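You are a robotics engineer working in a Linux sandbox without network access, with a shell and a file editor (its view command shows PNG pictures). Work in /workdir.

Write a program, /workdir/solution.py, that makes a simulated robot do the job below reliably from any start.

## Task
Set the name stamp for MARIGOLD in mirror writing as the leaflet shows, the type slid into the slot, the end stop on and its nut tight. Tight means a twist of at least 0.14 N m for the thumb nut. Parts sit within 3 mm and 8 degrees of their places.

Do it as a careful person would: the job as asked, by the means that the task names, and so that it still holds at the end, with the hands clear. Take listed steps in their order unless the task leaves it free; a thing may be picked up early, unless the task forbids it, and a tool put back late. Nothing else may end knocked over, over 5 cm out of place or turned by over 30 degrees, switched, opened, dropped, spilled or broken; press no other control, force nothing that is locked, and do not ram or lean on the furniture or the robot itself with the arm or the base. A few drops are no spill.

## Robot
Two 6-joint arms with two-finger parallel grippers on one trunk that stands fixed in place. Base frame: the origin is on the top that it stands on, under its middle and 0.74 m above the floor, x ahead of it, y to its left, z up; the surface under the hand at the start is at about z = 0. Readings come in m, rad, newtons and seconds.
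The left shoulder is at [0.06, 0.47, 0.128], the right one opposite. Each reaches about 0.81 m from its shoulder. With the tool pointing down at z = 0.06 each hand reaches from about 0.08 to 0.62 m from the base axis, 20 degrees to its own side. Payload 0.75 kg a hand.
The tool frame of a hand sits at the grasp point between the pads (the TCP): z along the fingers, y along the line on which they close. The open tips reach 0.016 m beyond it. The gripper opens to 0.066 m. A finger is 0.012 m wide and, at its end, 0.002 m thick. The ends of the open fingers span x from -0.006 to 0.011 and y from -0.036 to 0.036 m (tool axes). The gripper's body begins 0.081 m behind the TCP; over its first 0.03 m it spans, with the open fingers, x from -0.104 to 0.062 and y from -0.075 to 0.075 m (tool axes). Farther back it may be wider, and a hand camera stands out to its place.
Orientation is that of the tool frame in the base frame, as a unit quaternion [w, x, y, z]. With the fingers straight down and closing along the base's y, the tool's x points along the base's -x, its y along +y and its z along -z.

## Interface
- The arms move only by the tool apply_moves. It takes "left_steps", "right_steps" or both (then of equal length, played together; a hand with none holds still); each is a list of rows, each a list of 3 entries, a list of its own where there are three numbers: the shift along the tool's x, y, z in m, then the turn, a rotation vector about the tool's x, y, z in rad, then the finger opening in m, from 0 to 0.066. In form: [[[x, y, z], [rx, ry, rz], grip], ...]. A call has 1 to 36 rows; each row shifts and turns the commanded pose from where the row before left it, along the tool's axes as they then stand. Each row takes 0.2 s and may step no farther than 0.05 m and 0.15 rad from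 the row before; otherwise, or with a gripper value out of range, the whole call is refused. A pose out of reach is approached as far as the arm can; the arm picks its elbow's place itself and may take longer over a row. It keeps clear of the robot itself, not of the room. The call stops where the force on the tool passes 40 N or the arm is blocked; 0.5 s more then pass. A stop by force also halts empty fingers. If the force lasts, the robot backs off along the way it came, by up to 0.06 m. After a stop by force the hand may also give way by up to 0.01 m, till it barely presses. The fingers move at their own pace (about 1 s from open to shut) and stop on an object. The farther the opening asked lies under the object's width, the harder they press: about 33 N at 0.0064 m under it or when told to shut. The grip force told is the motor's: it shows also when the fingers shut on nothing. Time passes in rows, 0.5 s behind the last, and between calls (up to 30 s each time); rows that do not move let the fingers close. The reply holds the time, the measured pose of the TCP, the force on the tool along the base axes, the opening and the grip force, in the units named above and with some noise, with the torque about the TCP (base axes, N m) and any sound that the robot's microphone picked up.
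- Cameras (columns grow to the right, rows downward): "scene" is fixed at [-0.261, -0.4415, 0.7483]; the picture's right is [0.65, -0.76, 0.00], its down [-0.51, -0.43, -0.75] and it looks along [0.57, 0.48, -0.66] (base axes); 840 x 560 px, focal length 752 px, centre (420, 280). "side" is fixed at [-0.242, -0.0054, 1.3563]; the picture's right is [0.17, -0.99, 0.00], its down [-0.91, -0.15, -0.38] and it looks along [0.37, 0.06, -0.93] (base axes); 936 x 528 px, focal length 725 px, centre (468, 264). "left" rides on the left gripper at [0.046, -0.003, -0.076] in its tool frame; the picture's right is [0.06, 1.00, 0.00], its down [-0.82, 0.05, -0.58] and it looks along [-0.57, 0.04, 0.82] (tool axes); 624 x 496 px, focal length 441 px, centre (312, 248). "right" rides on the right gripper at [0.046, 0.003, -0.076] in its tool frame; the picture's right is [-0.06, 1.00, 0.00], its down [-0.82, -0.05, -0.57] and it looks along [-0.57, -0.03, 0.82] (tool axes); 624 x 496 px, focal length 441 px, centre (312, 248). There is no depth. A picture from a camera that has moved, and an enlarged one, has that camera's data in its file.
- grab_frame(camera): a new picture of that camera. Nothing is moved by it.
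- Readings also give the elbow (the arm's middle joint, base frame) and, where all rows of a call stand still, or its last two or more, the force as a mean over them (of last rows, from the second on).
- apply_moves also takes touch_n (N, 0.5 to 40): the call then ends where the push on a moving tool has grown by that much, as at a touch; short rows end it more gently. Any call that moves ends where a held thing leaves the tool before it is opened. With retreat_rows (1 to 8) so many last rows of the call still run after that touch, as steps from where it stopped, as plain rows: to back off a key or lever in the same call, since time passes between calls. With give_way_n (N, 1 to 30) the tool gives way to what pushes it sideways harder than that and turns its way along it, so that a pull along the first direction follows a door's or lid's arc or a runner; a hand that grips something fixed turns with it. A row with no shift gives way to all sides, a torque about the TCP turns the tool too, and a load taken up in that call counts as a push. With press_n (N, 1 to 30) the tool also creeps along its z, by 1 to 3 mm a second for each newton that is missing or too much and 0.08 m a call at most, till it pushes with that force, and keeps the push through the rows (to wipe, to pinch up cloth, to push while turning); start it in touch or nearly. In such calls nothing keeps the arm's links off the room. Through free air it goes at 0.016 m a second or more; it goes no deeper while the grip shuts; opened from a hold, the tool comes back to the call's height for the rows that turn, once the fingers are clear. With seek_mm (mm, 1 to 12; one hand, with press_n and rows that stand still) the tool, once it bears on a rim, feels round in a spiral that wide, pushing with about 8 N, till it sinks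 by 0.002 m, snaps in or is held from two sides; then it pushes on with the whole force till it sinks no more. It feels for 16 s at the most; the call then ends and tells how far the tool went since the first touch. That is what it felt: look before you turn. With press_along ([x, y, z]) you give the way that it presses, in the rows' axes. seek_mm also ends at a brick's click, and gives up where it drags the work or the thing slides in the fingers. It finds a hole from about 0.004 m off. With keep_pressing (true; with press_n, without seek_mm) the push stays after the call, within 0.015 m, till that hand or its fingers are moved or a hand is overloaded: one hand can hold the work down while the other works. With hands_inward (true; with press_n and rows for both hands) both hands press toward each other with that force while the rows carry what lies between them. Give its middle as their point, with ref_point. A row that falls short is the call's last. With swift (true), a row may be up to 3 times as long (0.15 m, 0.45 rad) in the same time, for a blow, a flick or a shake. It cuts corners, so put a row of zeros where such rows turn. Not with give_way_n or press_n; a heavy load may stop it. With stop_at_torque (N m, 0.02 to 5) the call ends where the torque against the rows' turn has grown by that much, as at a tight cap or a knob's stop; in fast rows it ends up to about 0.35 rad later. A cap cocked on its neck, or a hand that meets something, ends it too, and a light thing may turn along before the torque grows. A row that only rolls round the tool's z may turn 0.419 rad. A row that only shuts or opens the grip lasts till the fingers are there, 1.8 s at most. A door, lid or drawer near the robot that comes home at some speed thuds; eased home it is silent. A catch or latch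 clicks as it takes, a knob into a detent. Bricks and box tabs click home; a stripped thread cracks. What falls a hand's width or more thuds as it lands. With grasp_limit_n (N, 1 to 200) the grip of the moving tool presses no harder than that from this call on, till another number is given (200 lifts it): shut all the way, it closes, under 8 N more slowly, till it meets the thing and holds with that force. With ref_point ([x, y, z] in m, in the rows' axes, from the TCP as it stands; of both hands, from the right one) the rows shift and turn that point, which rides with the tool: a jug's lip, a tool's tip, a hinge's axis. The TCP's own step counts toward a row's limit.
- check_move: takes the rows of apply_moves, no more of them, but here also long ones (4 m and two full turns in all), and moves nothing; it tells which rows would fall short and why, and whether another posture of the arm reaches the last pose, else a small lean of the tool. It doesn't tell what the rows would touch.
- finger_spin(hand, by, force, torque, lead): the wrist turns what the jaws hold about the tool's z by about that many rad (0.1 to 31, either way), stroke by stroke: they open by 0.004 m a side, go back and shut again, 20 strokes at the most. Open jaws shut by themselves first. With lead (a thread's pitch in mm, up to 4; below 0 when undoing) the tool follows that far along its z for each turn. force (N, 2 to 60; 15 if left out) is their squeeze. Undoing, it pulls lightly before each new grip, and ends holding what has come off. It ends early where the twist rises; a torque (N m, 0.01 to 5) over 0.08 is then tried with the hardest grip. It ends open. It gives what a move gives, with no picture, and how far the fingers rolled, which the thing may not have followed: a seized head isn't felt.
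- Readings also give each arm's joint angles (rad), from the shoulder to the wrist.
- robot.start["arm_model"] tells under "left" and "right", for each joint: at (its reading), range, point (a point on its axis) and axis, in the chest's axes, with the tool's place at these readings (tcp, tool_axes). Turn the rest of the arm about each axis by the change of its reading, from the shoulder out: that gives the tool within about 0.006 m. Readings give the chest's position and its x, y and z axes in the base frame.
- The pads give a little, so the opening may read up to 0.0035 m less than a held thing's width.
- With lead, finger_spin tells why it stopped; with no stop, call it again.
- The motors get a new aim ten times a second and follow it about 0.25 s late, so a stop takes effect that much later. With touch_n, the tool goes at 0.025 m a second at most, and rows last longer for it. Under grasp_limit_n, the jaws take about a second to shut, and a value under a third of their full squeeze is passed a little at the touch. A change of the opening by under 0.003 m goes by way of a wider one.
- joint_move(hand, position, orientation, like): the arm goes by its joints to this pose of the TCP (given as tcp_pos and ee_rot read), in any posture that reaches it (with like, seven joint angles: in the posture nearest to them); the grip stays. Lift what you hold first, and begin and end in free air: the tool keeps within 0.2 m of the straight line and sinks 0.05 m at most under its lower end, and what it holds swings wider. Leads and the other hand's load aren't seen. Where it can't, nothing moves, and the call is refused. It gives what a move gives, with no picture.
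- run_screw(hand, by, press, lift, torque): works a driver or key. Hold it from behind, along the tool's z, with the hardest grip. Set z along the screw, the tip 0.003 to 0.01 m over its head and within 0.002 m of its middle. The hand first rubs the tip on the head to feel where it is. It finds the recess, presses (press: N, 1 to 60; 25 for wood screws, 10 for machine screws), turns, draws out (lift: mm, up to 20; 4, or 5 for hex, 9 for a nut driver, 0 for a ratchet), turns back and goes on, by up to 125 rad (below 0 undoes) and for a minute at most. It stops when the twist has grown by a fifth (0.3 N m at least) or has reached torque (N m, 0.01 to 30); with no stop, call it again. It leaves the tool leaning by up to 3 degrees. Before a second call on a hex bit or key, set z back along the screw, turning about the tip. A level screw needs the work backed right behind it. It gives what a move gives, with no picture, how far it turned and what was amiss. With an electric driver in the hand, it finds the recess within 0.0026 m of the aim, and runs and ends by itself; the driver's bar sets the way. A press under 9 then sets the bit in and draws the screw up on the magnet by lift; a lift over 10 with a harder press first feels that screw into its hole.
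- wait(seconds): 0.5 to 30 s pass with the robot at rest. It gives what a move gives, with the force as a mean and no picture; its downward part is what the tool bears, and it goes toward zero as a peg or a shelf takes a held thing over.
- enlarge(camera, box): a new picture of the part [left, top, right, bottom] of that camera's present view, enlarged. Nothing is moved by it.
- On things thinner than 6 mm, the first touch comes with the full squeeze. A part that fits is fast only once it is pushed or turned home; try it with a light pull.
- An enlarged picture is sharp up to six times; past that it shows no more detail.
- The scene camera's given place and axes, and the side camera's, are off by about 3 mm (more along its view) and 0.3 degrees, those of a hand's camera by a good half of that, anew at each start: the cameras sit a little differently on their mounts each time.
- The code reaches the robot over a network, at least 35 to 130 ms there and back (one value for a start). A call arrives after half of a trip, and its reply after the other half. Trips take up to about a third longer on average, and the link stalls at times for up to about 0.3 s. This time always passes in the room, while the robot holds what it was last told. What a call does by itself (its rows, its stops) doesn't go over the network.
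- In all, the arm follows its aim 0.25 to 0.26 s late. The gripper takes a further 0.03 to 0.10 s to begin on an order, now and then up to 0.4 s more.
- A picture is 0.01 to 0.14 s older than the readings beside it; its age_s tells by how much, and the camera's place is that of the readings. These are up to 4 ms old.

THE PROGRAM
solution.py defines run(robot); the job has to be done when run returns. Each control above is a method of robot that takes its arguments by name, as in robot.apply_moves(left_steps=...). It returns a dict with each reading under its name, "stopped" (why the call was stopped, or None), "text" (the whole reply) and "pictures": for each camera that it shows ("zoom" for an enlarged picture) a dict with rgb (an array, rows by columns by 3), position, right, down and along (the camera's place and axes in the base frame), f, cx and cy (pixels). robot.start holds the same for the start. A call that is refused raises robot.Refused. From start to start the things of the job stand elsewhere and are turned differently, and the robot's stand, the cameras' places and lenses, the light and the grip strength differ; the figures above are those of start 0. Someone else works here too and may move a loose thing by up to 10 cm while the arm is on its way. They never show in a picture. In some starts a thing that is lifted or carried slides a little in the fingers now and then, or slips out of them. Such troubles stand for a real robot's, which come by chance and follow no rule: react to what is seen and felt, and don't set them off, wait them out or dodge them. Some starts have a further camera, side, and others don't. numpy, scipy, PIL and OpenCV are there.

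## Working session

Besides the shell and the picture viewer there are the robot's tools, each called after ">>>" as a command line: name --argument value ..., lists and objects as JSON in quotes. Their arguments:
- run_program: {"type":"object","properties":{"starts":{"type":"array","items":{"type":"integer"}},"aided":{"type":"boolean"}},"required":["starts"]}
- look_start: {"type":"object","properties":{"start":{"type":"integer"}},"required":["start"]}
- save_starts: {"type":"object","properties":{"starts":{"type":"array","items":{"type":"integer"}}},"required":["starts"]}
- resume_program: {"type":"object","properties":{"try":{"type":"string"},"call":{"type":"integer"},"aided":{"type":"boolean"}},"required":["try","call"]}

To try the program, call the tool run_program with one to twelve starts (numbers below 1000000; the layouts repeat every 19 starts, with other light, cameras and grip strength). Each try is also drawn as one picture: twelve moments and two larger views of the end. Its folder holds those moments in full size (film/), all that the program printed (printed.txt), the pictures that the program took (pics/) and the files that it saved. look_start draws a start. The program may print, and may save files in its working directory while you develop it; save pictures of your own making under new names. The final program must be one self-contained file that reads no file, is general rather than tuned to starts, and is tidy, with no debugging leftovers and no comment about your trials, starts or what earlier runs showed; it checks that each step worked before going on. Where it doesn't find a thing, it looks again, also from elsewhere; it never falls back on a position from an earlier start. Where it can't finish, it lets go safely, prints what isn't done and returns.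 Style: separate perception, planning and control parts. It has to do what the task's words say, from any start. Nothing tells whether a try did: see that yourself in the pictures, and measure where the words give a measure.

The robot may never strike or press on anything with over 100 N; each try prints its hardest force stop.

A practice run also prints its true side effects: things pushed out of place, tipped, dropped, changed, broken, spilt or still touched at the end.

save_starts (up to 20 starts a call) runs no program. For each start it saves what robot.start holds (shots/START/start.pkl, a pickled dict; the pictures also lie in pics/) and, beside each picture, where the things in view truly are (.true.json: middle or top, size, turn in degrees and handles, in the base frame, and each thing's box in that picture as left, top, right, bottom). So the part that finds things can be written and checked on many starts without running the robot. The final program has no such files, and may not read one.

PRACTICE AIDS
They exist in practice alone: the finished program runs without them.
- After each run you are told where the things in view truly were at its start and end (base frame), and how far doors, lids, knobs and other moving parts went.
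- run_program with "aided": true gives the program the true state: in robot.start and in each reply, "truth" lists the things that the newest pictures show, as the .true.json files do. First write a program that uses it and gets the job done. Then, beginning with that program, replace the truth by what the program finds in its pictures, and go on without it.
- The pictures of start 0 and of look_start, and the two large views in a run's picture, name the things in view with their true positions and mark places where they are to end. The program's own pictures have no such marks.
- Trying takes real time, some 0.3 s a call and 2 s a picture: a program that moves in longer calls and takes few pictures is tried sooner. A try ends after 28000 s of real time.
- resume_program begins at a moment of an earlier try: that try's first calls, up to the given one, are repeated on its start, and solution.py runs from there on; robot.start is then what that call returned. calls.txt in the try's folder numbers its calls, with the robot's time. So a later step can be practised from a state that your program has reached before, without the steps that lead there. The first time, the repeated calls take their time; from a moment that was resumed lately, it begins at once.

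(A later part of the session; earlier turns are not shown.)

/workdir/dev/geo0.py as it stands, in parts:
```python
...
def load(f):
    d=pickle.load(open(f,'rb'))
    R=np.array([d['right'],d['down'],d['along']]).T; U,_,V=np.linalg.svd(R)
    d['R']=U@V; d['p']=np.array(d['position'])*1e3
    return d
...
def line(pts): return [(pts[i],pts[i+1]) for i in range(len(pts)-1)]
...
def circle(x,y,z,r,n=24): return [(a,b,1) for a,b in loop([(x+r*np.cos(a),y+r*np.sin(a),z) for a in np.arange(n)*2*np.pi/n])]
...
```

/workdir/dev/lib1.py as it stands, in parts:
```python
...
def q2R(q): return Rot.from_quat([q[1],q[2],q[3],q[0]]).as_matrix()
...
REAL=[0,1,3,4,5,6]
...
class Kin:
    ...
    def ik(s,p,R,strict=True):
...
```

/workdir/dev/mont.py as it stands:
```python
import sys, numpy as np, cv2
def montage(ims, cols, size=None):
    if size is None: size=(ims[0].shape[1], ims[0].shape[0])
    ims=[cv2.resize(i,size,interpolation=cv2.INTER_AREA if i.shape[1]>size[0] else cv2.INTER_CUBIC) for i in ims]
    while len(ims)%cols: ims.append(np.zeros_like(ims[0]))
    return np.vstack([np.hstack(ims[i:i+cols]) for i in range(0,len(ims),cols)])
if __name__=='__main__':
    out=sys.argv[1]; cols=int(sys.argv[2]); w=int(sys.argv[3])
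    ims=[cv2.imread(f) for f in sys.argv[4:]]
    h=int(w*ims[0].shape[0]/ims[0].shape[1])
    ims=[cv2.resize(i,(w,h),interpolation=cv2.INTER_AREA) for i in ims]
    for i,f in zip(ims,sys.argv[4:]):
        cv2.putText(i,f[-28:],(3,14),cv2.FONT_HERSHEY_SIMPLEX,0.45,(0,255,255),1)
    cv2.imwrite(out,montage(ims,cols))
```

```bash
cd /workdir; cat runs/006_start0/printed.txt; cat > tmp/t8.py <<'EOF'
import sys; sys.path.insert(0,'dev')
from lib1 import *
K=Kin('right'); L=pickle.load(open('runs/006_start0/log.pkl','rb'))[1:]
q0=L[0]['q']
im=np.full((900,1800,3),255,'u1')
for j in range(6):
    ox,oy=(j%3)*600,(j//3)*450+225
    for v in range(-40,41,10): cv2.line(im,(ox,oy-v*5),(ox+590,oy-v*5),(220,220,220))
    for i,l in enumerate(L):
        r=l['reading']; qm=K.ik(np.array(r['right_tcp_pos'])*1e3,q2R(r['right_ee_rot']),False); qj=np.array(r['right_joint angles'])[REAL]
        for v,c in(((l['q']-q0)[j],(0,0,0)),((qm-q0)[j],(255,0,0)),((qj-q0)[j],(0,0,255))): cv2.circle(im,(ox+10+i*8,int(oy-v*5e3)),2,c,-1)
cv2.imwrite('tmp/a.png',im)
EOF
python3 tmp/t8.py; cd runs/006_start0;  python3 /workdir/dev/mont.py /workdir/tmp/b.png 3 640 f66_40.png f18_40.png f0_40.png f66_130.png f18_130.png f0_130.png own66.png own18.png own0.png
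```

```text
0 0 (1, 0) 70 (row 31: the arm would meet the robot's body; short by 0.005 m and 0.0 rad; no clear posture reaches the last pose from here)
0 0 (0, -1) 90 (row 27: the arm would meet the robot's body; short by 0.005 m and 0.0 rad; no clear posture reaches the last pose from here)
0 0 (0.7, -0.7) 80 (row 29: the arm would meet the robot's body; short by 0.004 m and 0.0 rad; no clear posture reaches the last pose from here)
90 0 (1, 0) 90 (row 27: the arm would meet the robot's body; short by 0.003 m and 0.0 rad; no clear posture reaches the last pose from here)
90 0 (0, -1) 130 (row 19: the arm would meet the robot's body; short by 0.005 m and 0.0 rad; no clear posture reaches the last pose from here)
90 0 (0.7, -0.7) 80 (row 29: the arm would meet the robot's body; short by 0.005 m and 0.0 rad; no clear posture reaches the last pose from here)
-90 0 (1, 0) 90 (row 27: the arm would meet the robot's body; short by 0.003 m and 0.017 rad; no clear posture reaches the last pose from here)
-90 0 (0, -1) 80 (row 29: the arm would meet the robot's body; short by 0.003 m and 0.0 rad; no clear posture reaches the last pose from here)
-90 0 (0.7, -0.7) 115 (row 22: joint 6 at its end (1 is at the shoulder); short by 0.006 m and 0.017 rad; no clear posture reaches the last pose from here)
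150 0 (1, 0) 70 (row 31: the arm would meet the robot's body; short by 0.005 m and 0.0 rad; no clear posture reaches the last pose from here)
150 0 (0, -1) 85 (row 28: the arm would meet the robot's body; short by 0.005 m and 0.0 rad; no clear posture reaches the last pose from here)
150 0 (0.7, -0.7) 120 (row 21: the arm would meet the robot's body; short by 0.003 m and 0.0 rad; no clear posture reaches the last pose from here)
90 -25 (1, 0) 90 (row 27: the arm would meet the robot's body; short by 0.004 m and 0.0 rad; no clear posture reaches the last pose from here)
90 -25 (0, -1) 65 (row 32: the arm would meet the robot's body; short by 0.005 m and 0.0 rad; no clear posture reaches the last pose from here)
90 -25 (0.7, -0.7) 70 (row 31: the arm would meet the robot's body; short by 0.007 m and 0.0 rad; no clear posture reaches the last pose from here)
90 -25 (0.7, 0.7) 105 (row 24: the arm would meet the robot's body; short by 0.005 m and 0.0 rad; no clear posture reaches the last pose from here)
-90 25 (1, 0) 90 (row 27: the arm would meet the robot's body; short by 0.004 m and 0.0 rad; no clear posture reaches the last pose from here)
-90 25 (0, -1) 60 (row 33: the arm would meet the robot's body; short by 0.005 m and 0.0 rad; no clear posture reaches the last pose from here)
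-90 25 (0.7, -0.7) 85 (row 28: joint 6 at its end (1 is at the shoulder); short by 0.007 m and 0.017 rad; no clear posture reaches the last pose from here)
-90 25 (0.7, 0.7) 110 (row 23: the arm would meet the robot's body; short by 0.005 m and 0.017 rad; no clear posture reaches the last pose from here)
0 25 (1, 0) 55 (row 34: the arm would meet the robot's body; short by 0.005 m and 0.0 rad; no clear posture reaches the last pose from here)
0 25 (0, -1) 90 (row 27: the arm would meet the robot's body; short by 0.005 m and 0.0 rad; no clear posture reaches the last pose from here)
0 25 (0.7, -0.7) 70 (row 31: the arm would meet the robot's body; short by 0.005 m and 0.0 rad; no clear posture reaches the last pose from here)
```

View /workdir/tmp/a.png

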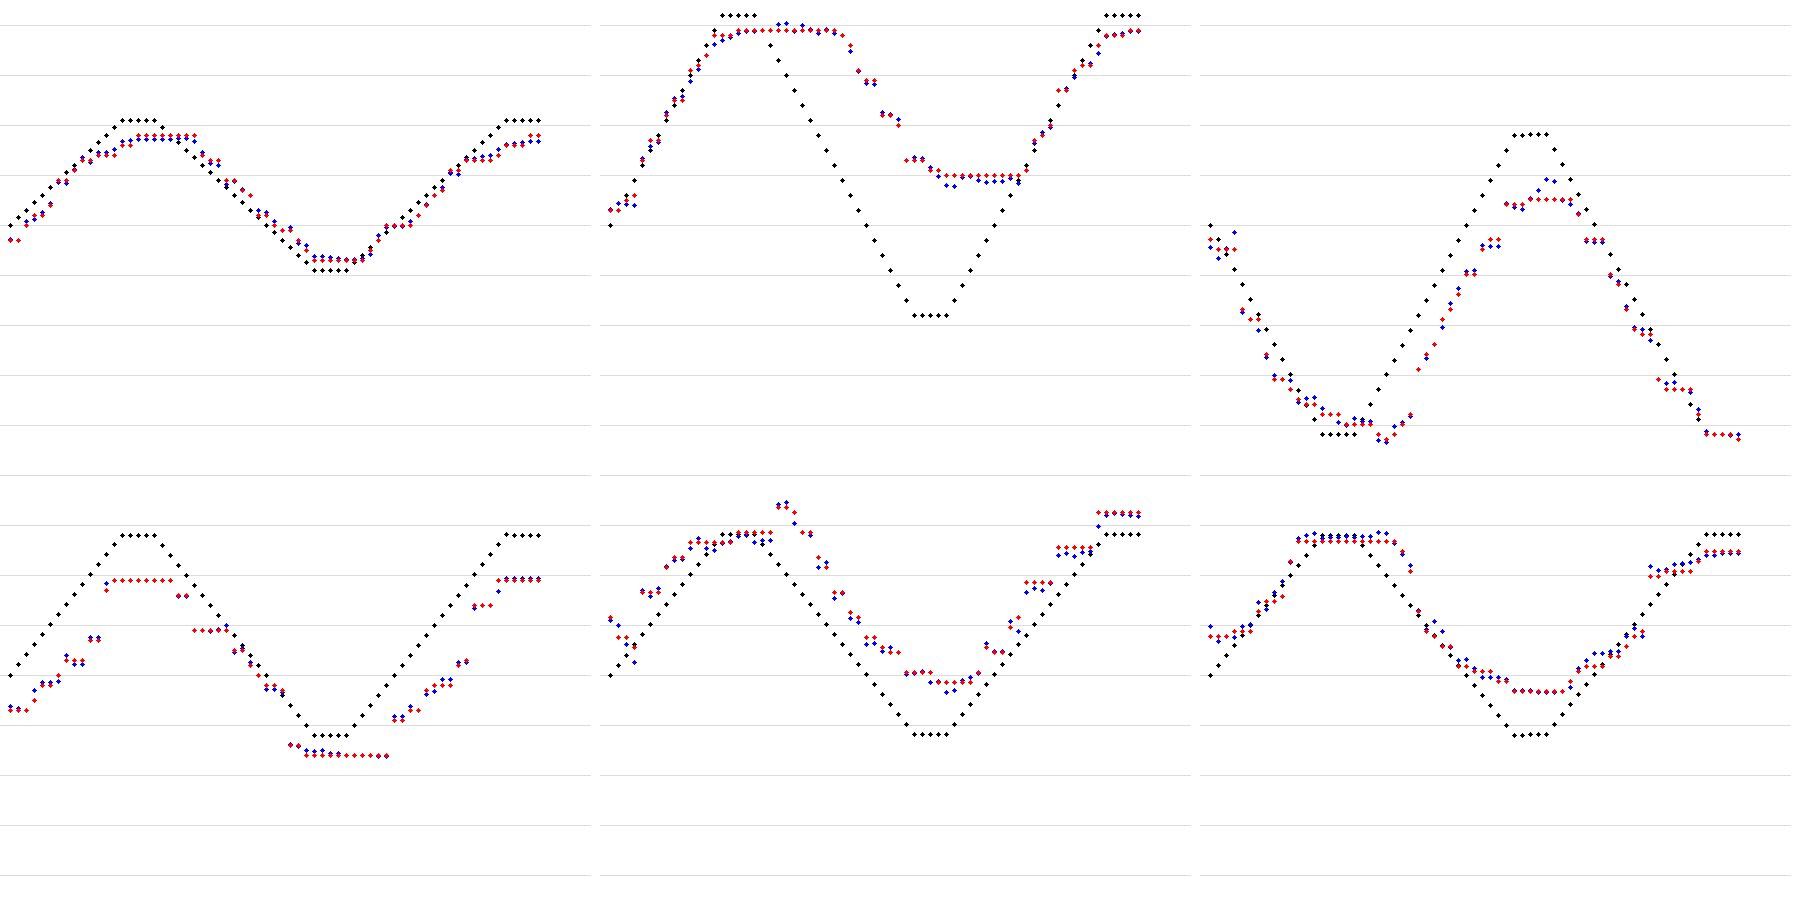

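View /workdir/tmp/b.png

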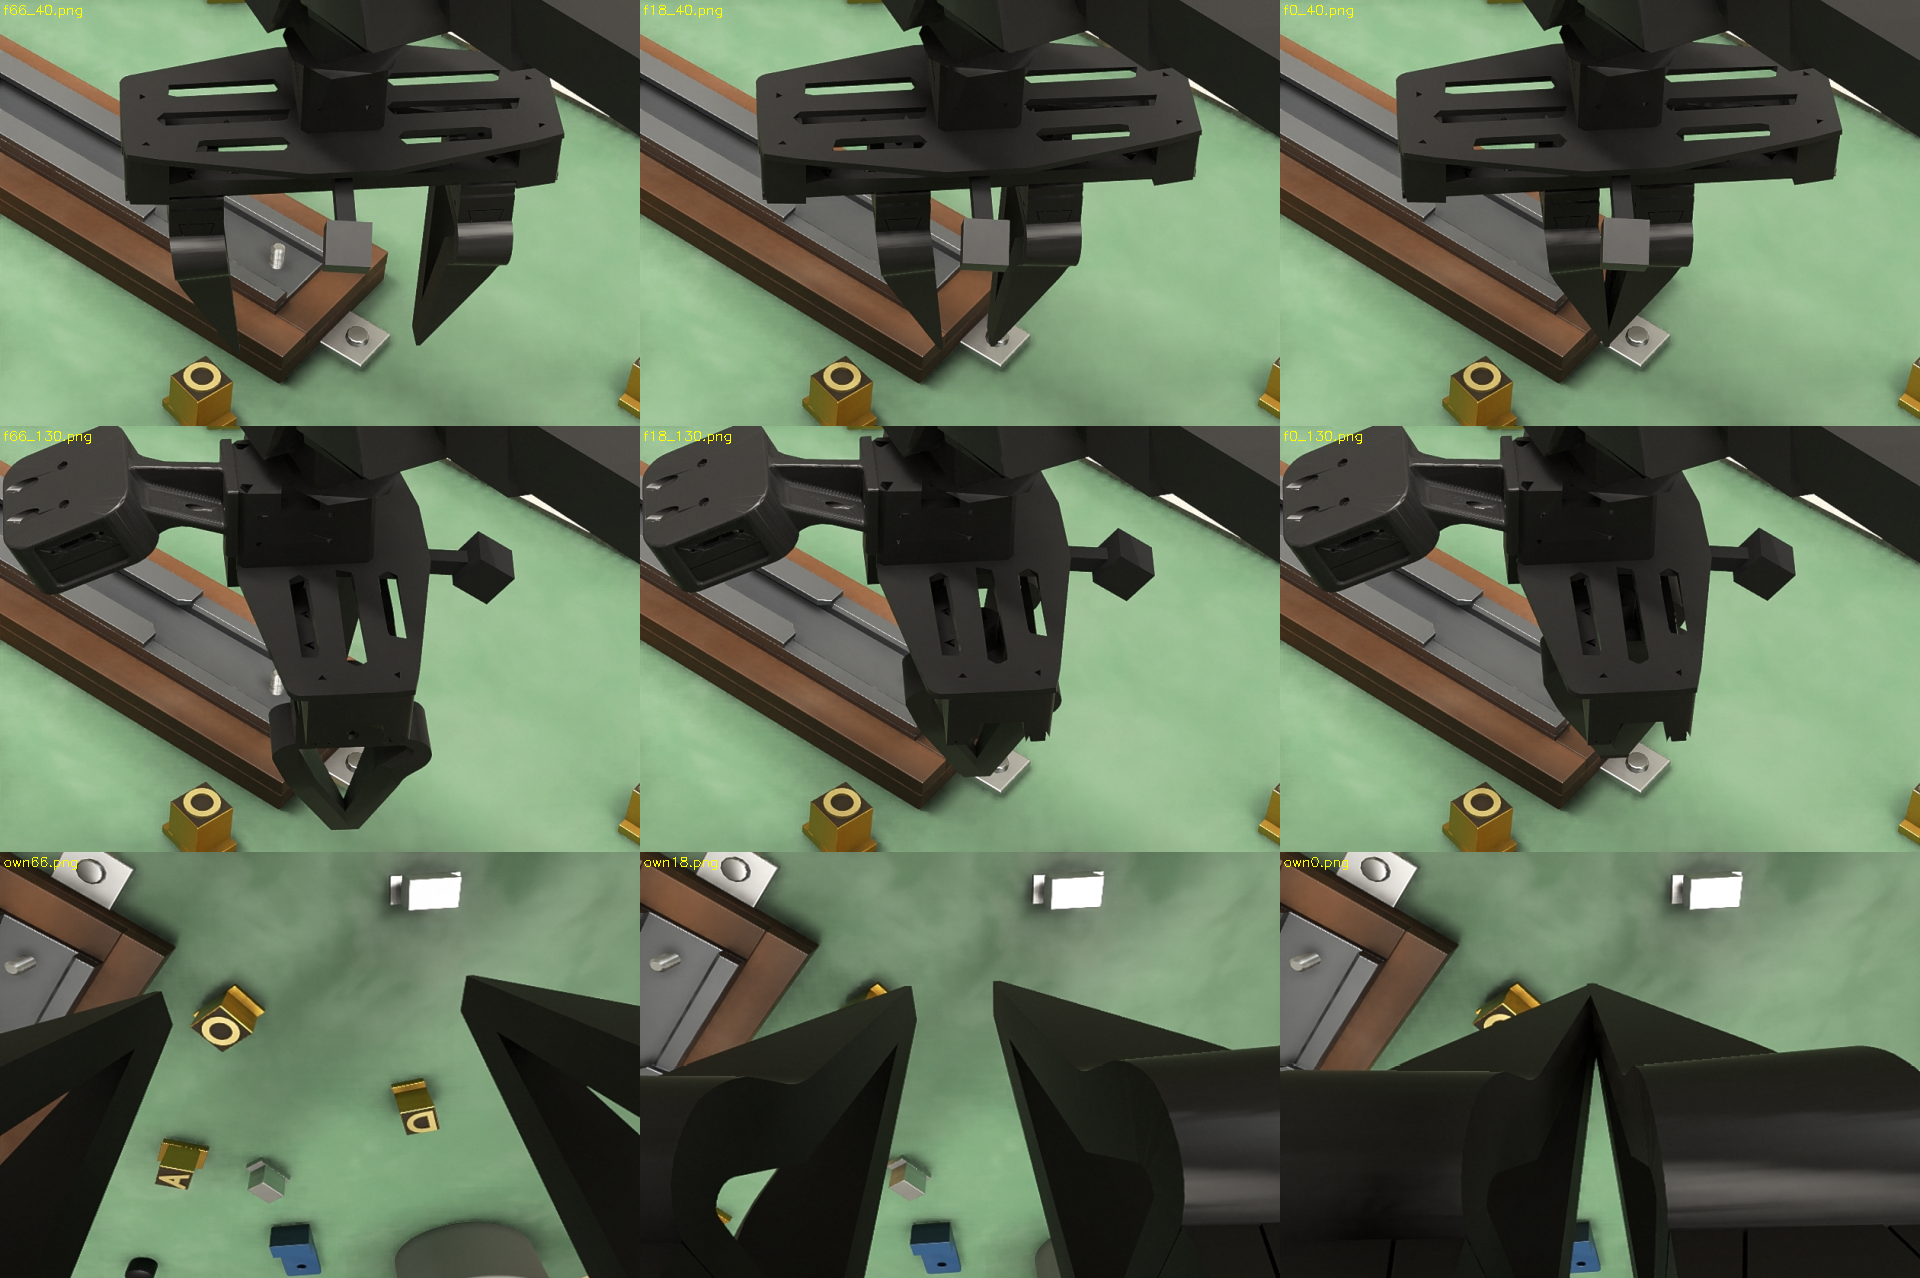

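```bash
cd /workdir; ls; ls dev tmp runs; cat dev/lib1.py
```

```text
dev
pics
runs
shots
solution.py
start0
tmp
dev:
geo0.py
kin.py
lib0.py
lib1.py
mont.py

runs:
002_start1
003_start0
004_start0
005_start0
005_start17
006_start0

tmp:
a.png
b.png
calib.pkl
t1.py
t2.py
t3.py
t4.py
t5.py
t6.py
t7.py
t8.py
import numpy as np, pickle, json, cv2
from scipy.spatial.transform import Rotation as Rot
from PIL import Image
np.set_printoptions(precision=1,suppress=True,linewidth=220)
def q2R(q): return Rot.from_quat([q[1],q[2],q[3],q[0]]).as_matrix()
def R2q(R):
    x,y,z,w=Rot.from_matrix(R).as_quat(); return [float(w),float(x),float(y),float(z)]
def rv(v): return cv2.Rodrigues(np.asarray(v,float))[0]
def lg(R): return Rot.from_matrix(R).as_rotvec()
def Rz(a): return rv([0,0,a])
def Ry(a): return rv([0,a,0])
DOWN=np.diag([-1.,1,-1])
def ori(yaw,tilt=0,roll=0):
    return Rz(np.radians(yaw))@DOWN@Ry(np.radians(tilt))@rv([np.radians(roll),0,0])
REAL=[0,1,3,4,5,6]
L1=np.hypot(59.55,300); BETA=np.arctan2(59.55,300); L2=300; L3=199.7
class Kin:
    def __init__(s,side):
        s.S=np.array([60,470 if side=='left' else -470,128.]); s.sg=np.array([-1,1,1,-1,1,-1]) if side=='left' else np.ones(6)
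    def chain(s,q):
        q=q*s.sg; A=Rz(q[0]); B=A@Ry(q[1]); e=s.S+B@[59.55,0,300]; C=B@Ry(q[2]); w=e+C[:,2]*L2
        D=C@Rz(q[3]); E=D@Ry(q[4]); F=E@Rz(q[5])
        return w+F[:,2]*L3,F,np.array([s.S,s.S,e,w,w,w]),np.array([A[:,2],A[:,1],A[:,1],C[:,2],D[:,1],F[:,2]])*s.sg[:,None]
    def fk(s,q): return s.chain(q)[:2]
    def jac(s,q):
        p,R,pts,ax=s.chain(q); return np.vstack([np.cross(ax,p-pts).T,ax.T])
    def ik(s,p,R,strict=True):
        d=p-L3*R[:,2]-s.S; az=np.arctan2(d[1],d[0]); r=np.hypot(d[0],d[1])
        c=(d@d-L1**2-L2**2)/(2*L1*L2)
        if c>(0.96 if strict else 1): return None
        g=np.arccos(c); q2=np.arctan2(r,d[2])-np.arctan2(L2*np.sin(g),L1+L2*c)-BETA; q3=g+BETA
        M=(Rz(az)@Ry(q2+q3)).T@R
        q=np.array([az,q2,q3,np.arctan2(M[1,2],M[0,2]),np.arccos(M[2,2]),np.arctan2(M[2,1],-M[2,0])])
        if strict and(abs(q[5])>2.98 or q[4]>2.12 or q[1]>1.17 or q[2]>3.0): return None
        return q*s.sg
LOG=[]
class Arm:
    def __init__(s,robot,name):
        s.r=robot; s.n=name; s.last=robot.start; s.K=Kin(name)
        s.sync(); s.g=min(robot.start[name+'_opening'],0.066)*1e3
    def sync(s): s.p,s.R=s.read(); s.q=s.K.ik(s.p,s.R,False)
    def read(s): return np.array(s.last[s.n+'_tcp_pos'])*1e3,q2R(s.last[s.n+'_ee_rot'])
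    def qm(s): return s.K.ik(*s.read(),False)
    def play(s,poses,g=None,hold=0,tag='',**kw):
        g=s.g if g is None else g; rows=[]; p,R=s.p,s.R
        for a,B in poses+[poses[-1]]*hold:
            rows.append([[float(x) for x in R.T@(a-p)/1e3],[float(x) for x in lg(R.T@B)],g/1e3]); p,R=a,B
        for i in range(0,len(rows),36):
            s.last=s.r.apply_moves(**{s.n+'_steps':rows[i:i+36]},**kw)
            if s.last['stopped']: break
        s.p,s.R,s.g=p,R,g; s.q=s.K.ik(p,R,False)
        LOG.append(dict(tag=tag,side=s.n,q=s.q,reading={k:v for k,v in s.last.items() if k not in('pictures','arm_model','truth')}))
        if tag: s.show(tag)
        if s.last['stopped']: print('STOPPED',s.last['stopped']); s.sync()
        return s.last
    def goq(s,q,step=30,turn=.12,**kw):
        a,B=s.K.fk(q); n=int(max(1,np.linalg.norm(a-s.p)/step*1.2+1,np.abs(q-s.q).sum()/turn*.8+1))
        while True:
            ps=[s.K.fk(s.q+(q-s.q)*i/n) for i in range(n+1)]
            if all(np.linalg.norm(lg(x[1].T@y[1]))<=turn and np.linalg.norm(x[0]-y[0])<=step for x,y in zip(ps,ps[1:])): break
            n+=1
        return s.play(ps[1:],**kw)
    def go(s,p,R=None,**kw):
        q=s.K.ik(np.array(p,float),s.R if R is None else R)
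        if q is None: print('no ik',kw.get('tag')); return None
        return s.goq(q,**kw)
    def lin(s,p,R=None,step=10,**kw):
        p=np.array(p,float); R=s.R if R is None else R; w=lg(s.R.T@R)
        n=int(max(np.linalg.norm(p-s.p)/step,np.linalg.norm(w)/.1))+1
        return s.play([(s.p+(p-s.p)*i/n,s.R@rv(w*i/n)) for i in range(1,n+1)],**kw)
    def show(s,tag=''):
        pm,Rm=s.read(); L=s.last
        print(f"{tag} {s.n[0]} t={L['t']:.1f} cmd={s.p} err={pm-s.p} rot={np.degrees(lg(Rm@s.R.T))} dq={(s.qm()-s.q)*1e3} F={L[s.n+'_wrist_force']} op={L[s.n+'_opening']} gf={L[s.n+'_gripper_force']} {L['stopped'] or ''}")
    def snap(s,tag,cam=None,box=None):
        cam=cam or s.n
        r=s.r.grab_frame(camera=cam) if box is None else s.r.enlarge(camera=cam,box=[int(b) for b in box])
        p=r['pictures'][cam if box is None else 'zoom']
        d=dict(p); d.update(tag=tag,cam=cam,reading={k:v for k,v in s.last.items() if k not in('pictures','arm_model')},truth=r.get('truth'),qc=s.q)
        pickle.dump(d,open(tag+'.pkl','wb')); Image.fromarray(p['rgb']).save(tag+'.png')
        return p
    def zoom(s,X,tag,k,base,cam=None):
        u=proj(base,X); h,w=base['rgb'].shape[:2]
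        b=[u[0]-w/k/2,u[1]-h/k/2,u[0]+w/k/2,u[1]+h/k/2]
        dx=max(0,-b[0])-max(0,b[2]-w); dy=max(0,-b[1])-max(0,b[3]-h)
        return s.snap(tag,cam,[b[0]+dx,b[1]+dy,b[2]+dx,b[3]+dy])
    def view(s,X,yaw,tilt,d,roll=0):
        Rm=ori(yaw,tilt,roll); ray=np.array([-np.sin(np.radians(22)),0,np.cos(np.radians(22))])
        return np.array(X)-Rm@(np.array([46,0,-76])+d*ray),Rm
    def see(s,X,yaw,tilt,d,tag,k):
        p,Rm=s.view(X,yaw,tilt,d)
        if s.K.ik(p,Rm) is None: print('cannot',tag); return
        s.lin([s.p[0],s.p[1],max(s.p[2],110)],step=30)
        s.go([p[0],p[1],max(p[2],110)],Rm); s.lin(p,hold=3,tag=tag,step=20)
        b=s.snap(tag)
        if k>1: s.zoom(X,tag+'z',k,b)
def proj(p,X):
    d=np.array(X)/1e3-p['position']; z=d@p['along']
    return np.array([p['cx']+p['f']*(d@p['right'])/z, p['cy']+p['f']*(d@p['down'])/z])
def truths(r):
    T={}
    for t in r['truth']: t=dict(t); t['c']=np.array(t['centre'])*1e3; T[t['name']+('2' if t['name'] in T else '')]=t
    return T
```

```bash
cd /workdir; cat dev/geo0.py; cat tmp/t5.py
```

```text
import numpy as np, cv2, pickle, sys
from kin import rotation, rotvec
def load(f):
    d=pickle.load(open(f,'rb'))
    R=np.array([d['right'],d['down'],d['along']]).T; U,_,V=np.linalg.svd(R)
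    d['R']=U@V; d['p']=np.array(d['position'])*1e3
    return d
def sample(edges,step):
    P=[];T=[];I=[]
    for i,(a,b,*n) in enumerate(edges):
        a=np.array(a,float);b=np.array(b,float);L=np.linalg.norm(b-a)
        k=n[0] if n else max(1,int(L/step))
        t=(np.arange(k)+.5)/k
        P.append(a+t[:,None]*(b-a));T.append(np.tile((b-a)/L,(k,1)));I+= [i]*k
    return np.vstack(P),np.vstack(T),np.array(I)
def visible(P,eye,boxes,eps=0.25):
    ok=np.ones(len(P),bool); D=eye-P; D[np.abs(D)<1e-9]=1e-9
    for lo,hi in boxes:
        lo,hi=np.minimum(lo,hi)+eps,np.maximum(lo,hi)-eps
        a=(lo-P)/D;b=(hi-P)/D
        n=np.minimum(a,b).max(1);f=np.maximum(a,b).min(1)
        ok&=~((n<f)&(f>0))
    return ok
def project(d,R,t,P):
    C=P@R.T+t
    return C[:,:2]/np.maximum(C[:,2:],1)*d['f']+[d['cx']-.5,d['cy']-.5]
def loop(pts): return [(pts[i],pts[(i+1)%len(pts)]) for i in range(len(pts))]
def line(pts): return [(pts[i],pts[i+1]) for i in range(len(pts)-1)]
def rect(x0,x1,y0,y1,z): return loop([(x0,y0,z),(x1,y0,z),(x1,y1,z),(x0,y1,z)])
def circle(x,y,z,r,n=24): return [(a,b,1) for a,b in loop([(x+r*np.cos(a),y+r*np.sin(a),z) for a in np.arange(n)*2*np.pi/n])]
def profiles(img,uv,nrm,r,sub=1.0):
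    s=np.arange(-r-1,r+1.01,sub); tg=nrm[:,::-1]*[1,-1]; acc=0
    for k in(-2,-1,0,1,2):
        X=uv[:,None]+s[None,:,None]*nrm[:,None]+k*tg[:,None]
        acc=acc+cv2.remap(img,X[...,0].astype('f4'),X[...,1].astype('f4'),cv2.INTER_LINEAR,borderMode=cv2.BORDER_REPLICATE)
    g=np.linalg.norm(acc[:,2:]-acc[:,:-2],axis=2)/5
    return s[1:-1],g
def draw(d,R,t,P,ok,k=2):
    im=cv2.resize(d['rgb'][...,::-1],None,fx=k,fy=k,interpolation=cv2.INTER_CUBIC)
    im=(255*(im/255.)**0.7).astype('u1')
    for u in project(d,R,t,P[ok]):
        if np.abs(u).max()<3000: cv2.circle(im,(int(((u[0]+.5)*k-.5)*8),int(((u[1]+.5)*k-.5)*8)),8,(255,0,255),-1,cv2.LINE_AA,3)
    return im
def holder(g):
    E=[];B=[]
    L,W,zt=g['wl'],g['ww'],g['wz']
    E+=rect(-L,L,-W,W,zt)+rect(-L,L,-W,W,0)
    B+=[((-L,-W,0),(L,W,zt))]
    zf,zw,zl,ul,vi,vl,c=g['zf'],g['zw'],g['zl'],g['ul'],g['vi'],g['vl'],g['c']
    H,V=118,22
    for s in(1,-1):
        E+=line([(ul,s*V,zw),(H,s*V,zw),(H,s*(vi+c),zw),(ul,s*(vi+c),zw)])
        E+=[((ul,s*vi,zw-g['cz']),(H,s*vi,zw-g['cz'])),((ul,s*vi,zf),(H,s*vi,zf))]
        E+=line([(-H,s*V,zl),(ul,s*V,zl),(ul,s*(vl+g['lv']),zl),(ul-g['lu'],s*vl,zl),(g['ue'],s*vl,zl)])
        E+=[((ul,s*V,zw),(ul,s*(vi+c),zw))]
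        E+=[((g['ue'],s*vl,zl),(g['ue'],s*V,zl))]
        B+=[((-H,s*vi,10),(H,s*V,zw-g['cz'])),((-H,s*(vi+c),10),(H,s*V,zw)),((-H,s*vl,zw),(ul-g['lu'],s*V,zl)),((-H,s*(vl+g['lv']),zw),(ul,s*V,zl))]
        E+=line([(s*L,g['tw'],g['tz']),(s*g['tl'],g['tw'],g['tz']),(s*g['tl'],-g['tw'],g['tz']),(s*L,-g['tw'],g['tz'])])
        for q in(1,-1): E+=[((s*L,q*g['pv'],zt),(s*119,q*g['pv'],zt))]
    E+=[((H,-vi,zf),(H,vi,zf)),((-H,-V,zl),(-H,V,zl)),((g['ue'],-vl,zl),(g['ue'],vl,zl)),((g['ue'],-vl,zf),(g['ue'],vl,zf))]
    B+=[((-H,-V,10),(H,V,zf)),((-H,-V,10),(g['ue'],V,zl))]
    E+=circle(g['us'],0,g['zs'],g['rs'],12)
    return E,B
G=dict(wl=134.5,ww=38.5,wz=16,zf=18,zw=23,zl=26,ul=45,vi=13.7,vl=9.7,c=1.5,cz=1.5,lv=4,lu=4,ue=-110,tw=10,tl=154.5,tz=3,pv=22.5,us=101,zs=32,rs=2)
def objpose(d,centre,yaw):
    Ro=rotation([0,0,np.radians(yaw)]); return d['R'].T@Ro, d['R'].T@(np.array(centre)-d['p'])

def orient_maps(rgb,k):
    im=cv2.resize(rgb.astype('f4'),None,fx=1/k,fy=1/k,interpolation=cv2.INTER_AREA)
    im=np.log(im+25)
    gx=cv2.Sobel(im,cv2.CV_32F,1,0)/8; gy=cv2.Sobel(im,cv2.CV_32F,0,1)/8
    xx,xy,yy=(gx*gx).sum(2),(gx*gy).sum(2),(gy*gy).sum(2)
    out=[]
    for a in np.arange(12)*np.pi/12:
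        c,s=np.cos(a),np.sin(a)
        al=c*c*xx+2*c*s*xy+s*s*yy; tot=xx+yy
        m=np.sqrt(tot); r=(al/(tot+1e-9))**4*m/(m+0.05)
        out.append(cv2.GaussianBlur(r.astype('f4'),(0,0),0.8))
    return np.array(out)
def normals(d,R,t,P,T):
    uv=project(d,R,t,P); tg=project(d,R,t,P+0.1*T)-uv
    tg/=np.linalg.norm(tg,axis=1)[:,None]+1e-12
    return uv,tg[:,::-1]*[1,-1]
def coarse(d,R,t,P,T,B,reach=70,k=3,rolls=np.arange(-6,6.1,2),scales=(.9,.95,1,1.05,1.1),top=4):
    M=orient_maps(d['rgb'],k); r=int(reach/k); M=np.pad(M,((0,0),(2*r,2*r),(2*r,2*r)))
    W=np.lib.stride_tricks.sliding_window_view(M,(2*r+1,2*r+1),(1,2))
    ok=visible(P,-R.T@t,B); P,T=P[ok],T[ok]
    uv=project(d,R,t,P); h,w=d['rgb'].shape[:2]
    ins=(uv[:,0]>0)&(uv[:,0]<w)&(uv[:,1]>0)&(uv[:,1]<h)
    c=(P[ins]@R.T+t).mean(0); res=[]
    for a in rolls:
        for s in scales:
            Q=rotation(c/np.linalg.norm(c)*np.radians(a)); R1=Q@R; t1=Q@t+c*(s-1)
            uv,n=normals(d,R1,t1,P,T); u=np.round((uv+.5)/k-.5).astype(int)+r
            o=np.round(np.arctan2(n[:,1],n[:,0])/np.pi*12).astype(int)%12
            m=(u[:,0]>=0)&(u[:,0]<W.shape[2])&(u[:,1]>=0)&(u[:,1]<W.shape[1])
            S=W[o[m],u[m,1],u[m,0]].sum(0)*s
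            j,i=np.unravel_index(S.argmax(),S.shape)
            c2=c/c[2]+np.array([i-r,j-r,0])*k/d['f']
            v=np.cross(c/np.linalg.norm(c),c2/np.linalg.norm(c2)); Q=rotation(v)
            res.append((S.max(),Q@R1,Q@t1))
    res.sort(key=lambda x:-x[0]); return res[:top]
def match(d,R,t,P,T,B,sig):
    if 'img' not in d: d['img']=cv2.GaussianBlur(np.log(d['rgb'].astype('f4')+25),(0,0),0.6)
    uv,n=normals(d,R,t,P,T); h,w=d['rgb'].shape[:2]
    ok=visible(P,-R.T@t,B)&(uv[:,0]>3)&(uv[:,0]<w-4)&(uv[:,1]>3)&(uv[:,1]<h-4)&((P@R.T+t)[:,2]>20)
    uv,n=uv[ok],n[ok]
    s,g=profiles(d['img'],uv,n,int(np.ceil(2.5*sig+1)))
    pk=np.zeros_like(g); a,b,c=g[:,:-2],g[:,1:-1],g[:,2:]
    ispk=(b>a)&(b>=c); off=s[1:-1]+np.where(ispk,0.5*(a-c)/np.where(ispk,a-2*b+c,1),0)
    wgt=ispk*b**2/(b**2+0.12**2)*np.exp(-.5*(off/sig)**2)
    tot=wgt.sum(1); e=(wgt*off).sum(1)/(tot+1e-9)
    return ok,uv,n,e,np.minimum(tot,1)
def posejac(d,R,t,P,n):
    C=P@R.T+t; f=d['f']; z=C[:,2]
    a=np.c_[n[:,0]*f/z,n[:,1]*f/z,-f*(n[:,0]*C[:,0]+n[:,1]*C[:,1])/z**2]
    return np.c_[a,np.cross(C,a)]
def refine(ds,R,t,P,T,B,sigs=(5,4,3,2.5,2,1.5,1.2,1,1,1),prior=(20,.1)):
    for sig in sigs:
        for it in range(2):
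            H=np.diag([1/prior[0]**2]*3+[1/prior[1]**2]*3)*30; b=np.zeros(6); sc=[]
            for d in ds:
                ok,uv,n,e,w=match(d,R,t,P,T,B,sig); J=posejac(d,R,t,P[ok],n)
                H+=J.T@(J*w[:,None]); b+=J.T@(w*e); sc.append(w)
            x=np.linalg.solve(H,b); Q=rotation(x[3:]); R=Q@R; t=Q@t+x[:3]
    return R,t,np.concatenate(sc).mean(),H
import sys,time,glob; sys.path.insert(0,'dev')
from lib1 import *
from scipy.optimize import least_squares
np.set_printoptions(precision=1,suppress=True,linewidth=200)
D=pickle.load(open('tmp/calib.pkl','rb'))
def grav(K,q):
    p,R,pts,ax=K.chain(q); g=np.array([0,0,-1.])
    ms=[(0.8,(pts[1]+pts[2])/2,1),(0.7,(pts[2]+pts[3])/2,3),(0.9,pts[3]+R[:,2]*80,5)]
    return np.array([sum(m*9.81*ax[j]@np.cross(c-pts[j],g) for m,c,k in ms if j<=k) for j in range(6)])/1e3
for run in('start0','start17'):
  for side in('right','left'):
    K=Kin(side); S=[d for d in D if run+'/' in d['f'] and d['cam']==side]
    for i,d in enumerate(S):
        r=d['reading']; p=np.array(r[side+'_tcp_pos'])*1e3; R=q2R(r[side+'_ee_rot'])
        if i==0: Ms=[]
        Ms.append((R.T@d['R0'],R.T@(d['p0']-p)))
    MR=Rot.from_matrix([m[0] for m in Ms]).mean().as_matrix(); Mt=np.mean([m[1] for m in Ms],0)
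    print(run,side,'mount',np.round(Mt,2).tolist(),np.round(lg(MR),4).tolist(),np.std([m[1] for m in Ms],0),np.std([lg(m[0].T@MR) for m in Ms],0)*1e3)
    for i,d in enumerate(S):
        R=d['R0']@MR.T; d['q']=K.ik(d['p0']-R@Mt,R,False); d['tau']=grav(K,d['q'])
        d['dir']=np.sign(d['q']-S[i-1]['q']) if i else np.zeros(6)
    S=[d for d in S[1:] if d['sc']>0.55]
    for mode in(0,1,2,3):
        def res(x,raw=False):
            out=[]
            for d in S:
                q=d['q']+x[:6]+(mode>=1)*x[12:18]*d['tau']+(mode>=2)*x[18:24]*d['dir']+(mode>=3)*x[24:30]*np.sign(d['tau'])
                p,R=K.fk(q); Rc=R@MR@rv(x[9:12]); pc=p+R@(Mt+x[6:9]*1e3)
                out.append(np.r_[(d['pc']+d['Rc'][:,2]*180)-(pc+Rc[:,2]*180),lg(d['Rc']@Rc.T)*200])
            if raw: return np.array(out)
            return np.r_[np.ravel(out),x[6:9]/0.002,x[9:12]/0.003,x[12:30]/0.02,x[:6]/0.05]
        x=least_squares(res,np.zeros(30),loss='soft_l1').x; r=res(x,True)
        print(' mode',mode,'rms pos',r[:,:3].std(0),'deg',np.round(np.degrees(r[:,3:].std(0)/200),2).tolist(),'off',x[:6]*1e3,'cam',x[6:12]*1e3)
        if mode: print('      compl',x[12:18]*1e3,'dir',x[18:24]*1e3,'sgn',x[24:30]*1e3)
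```

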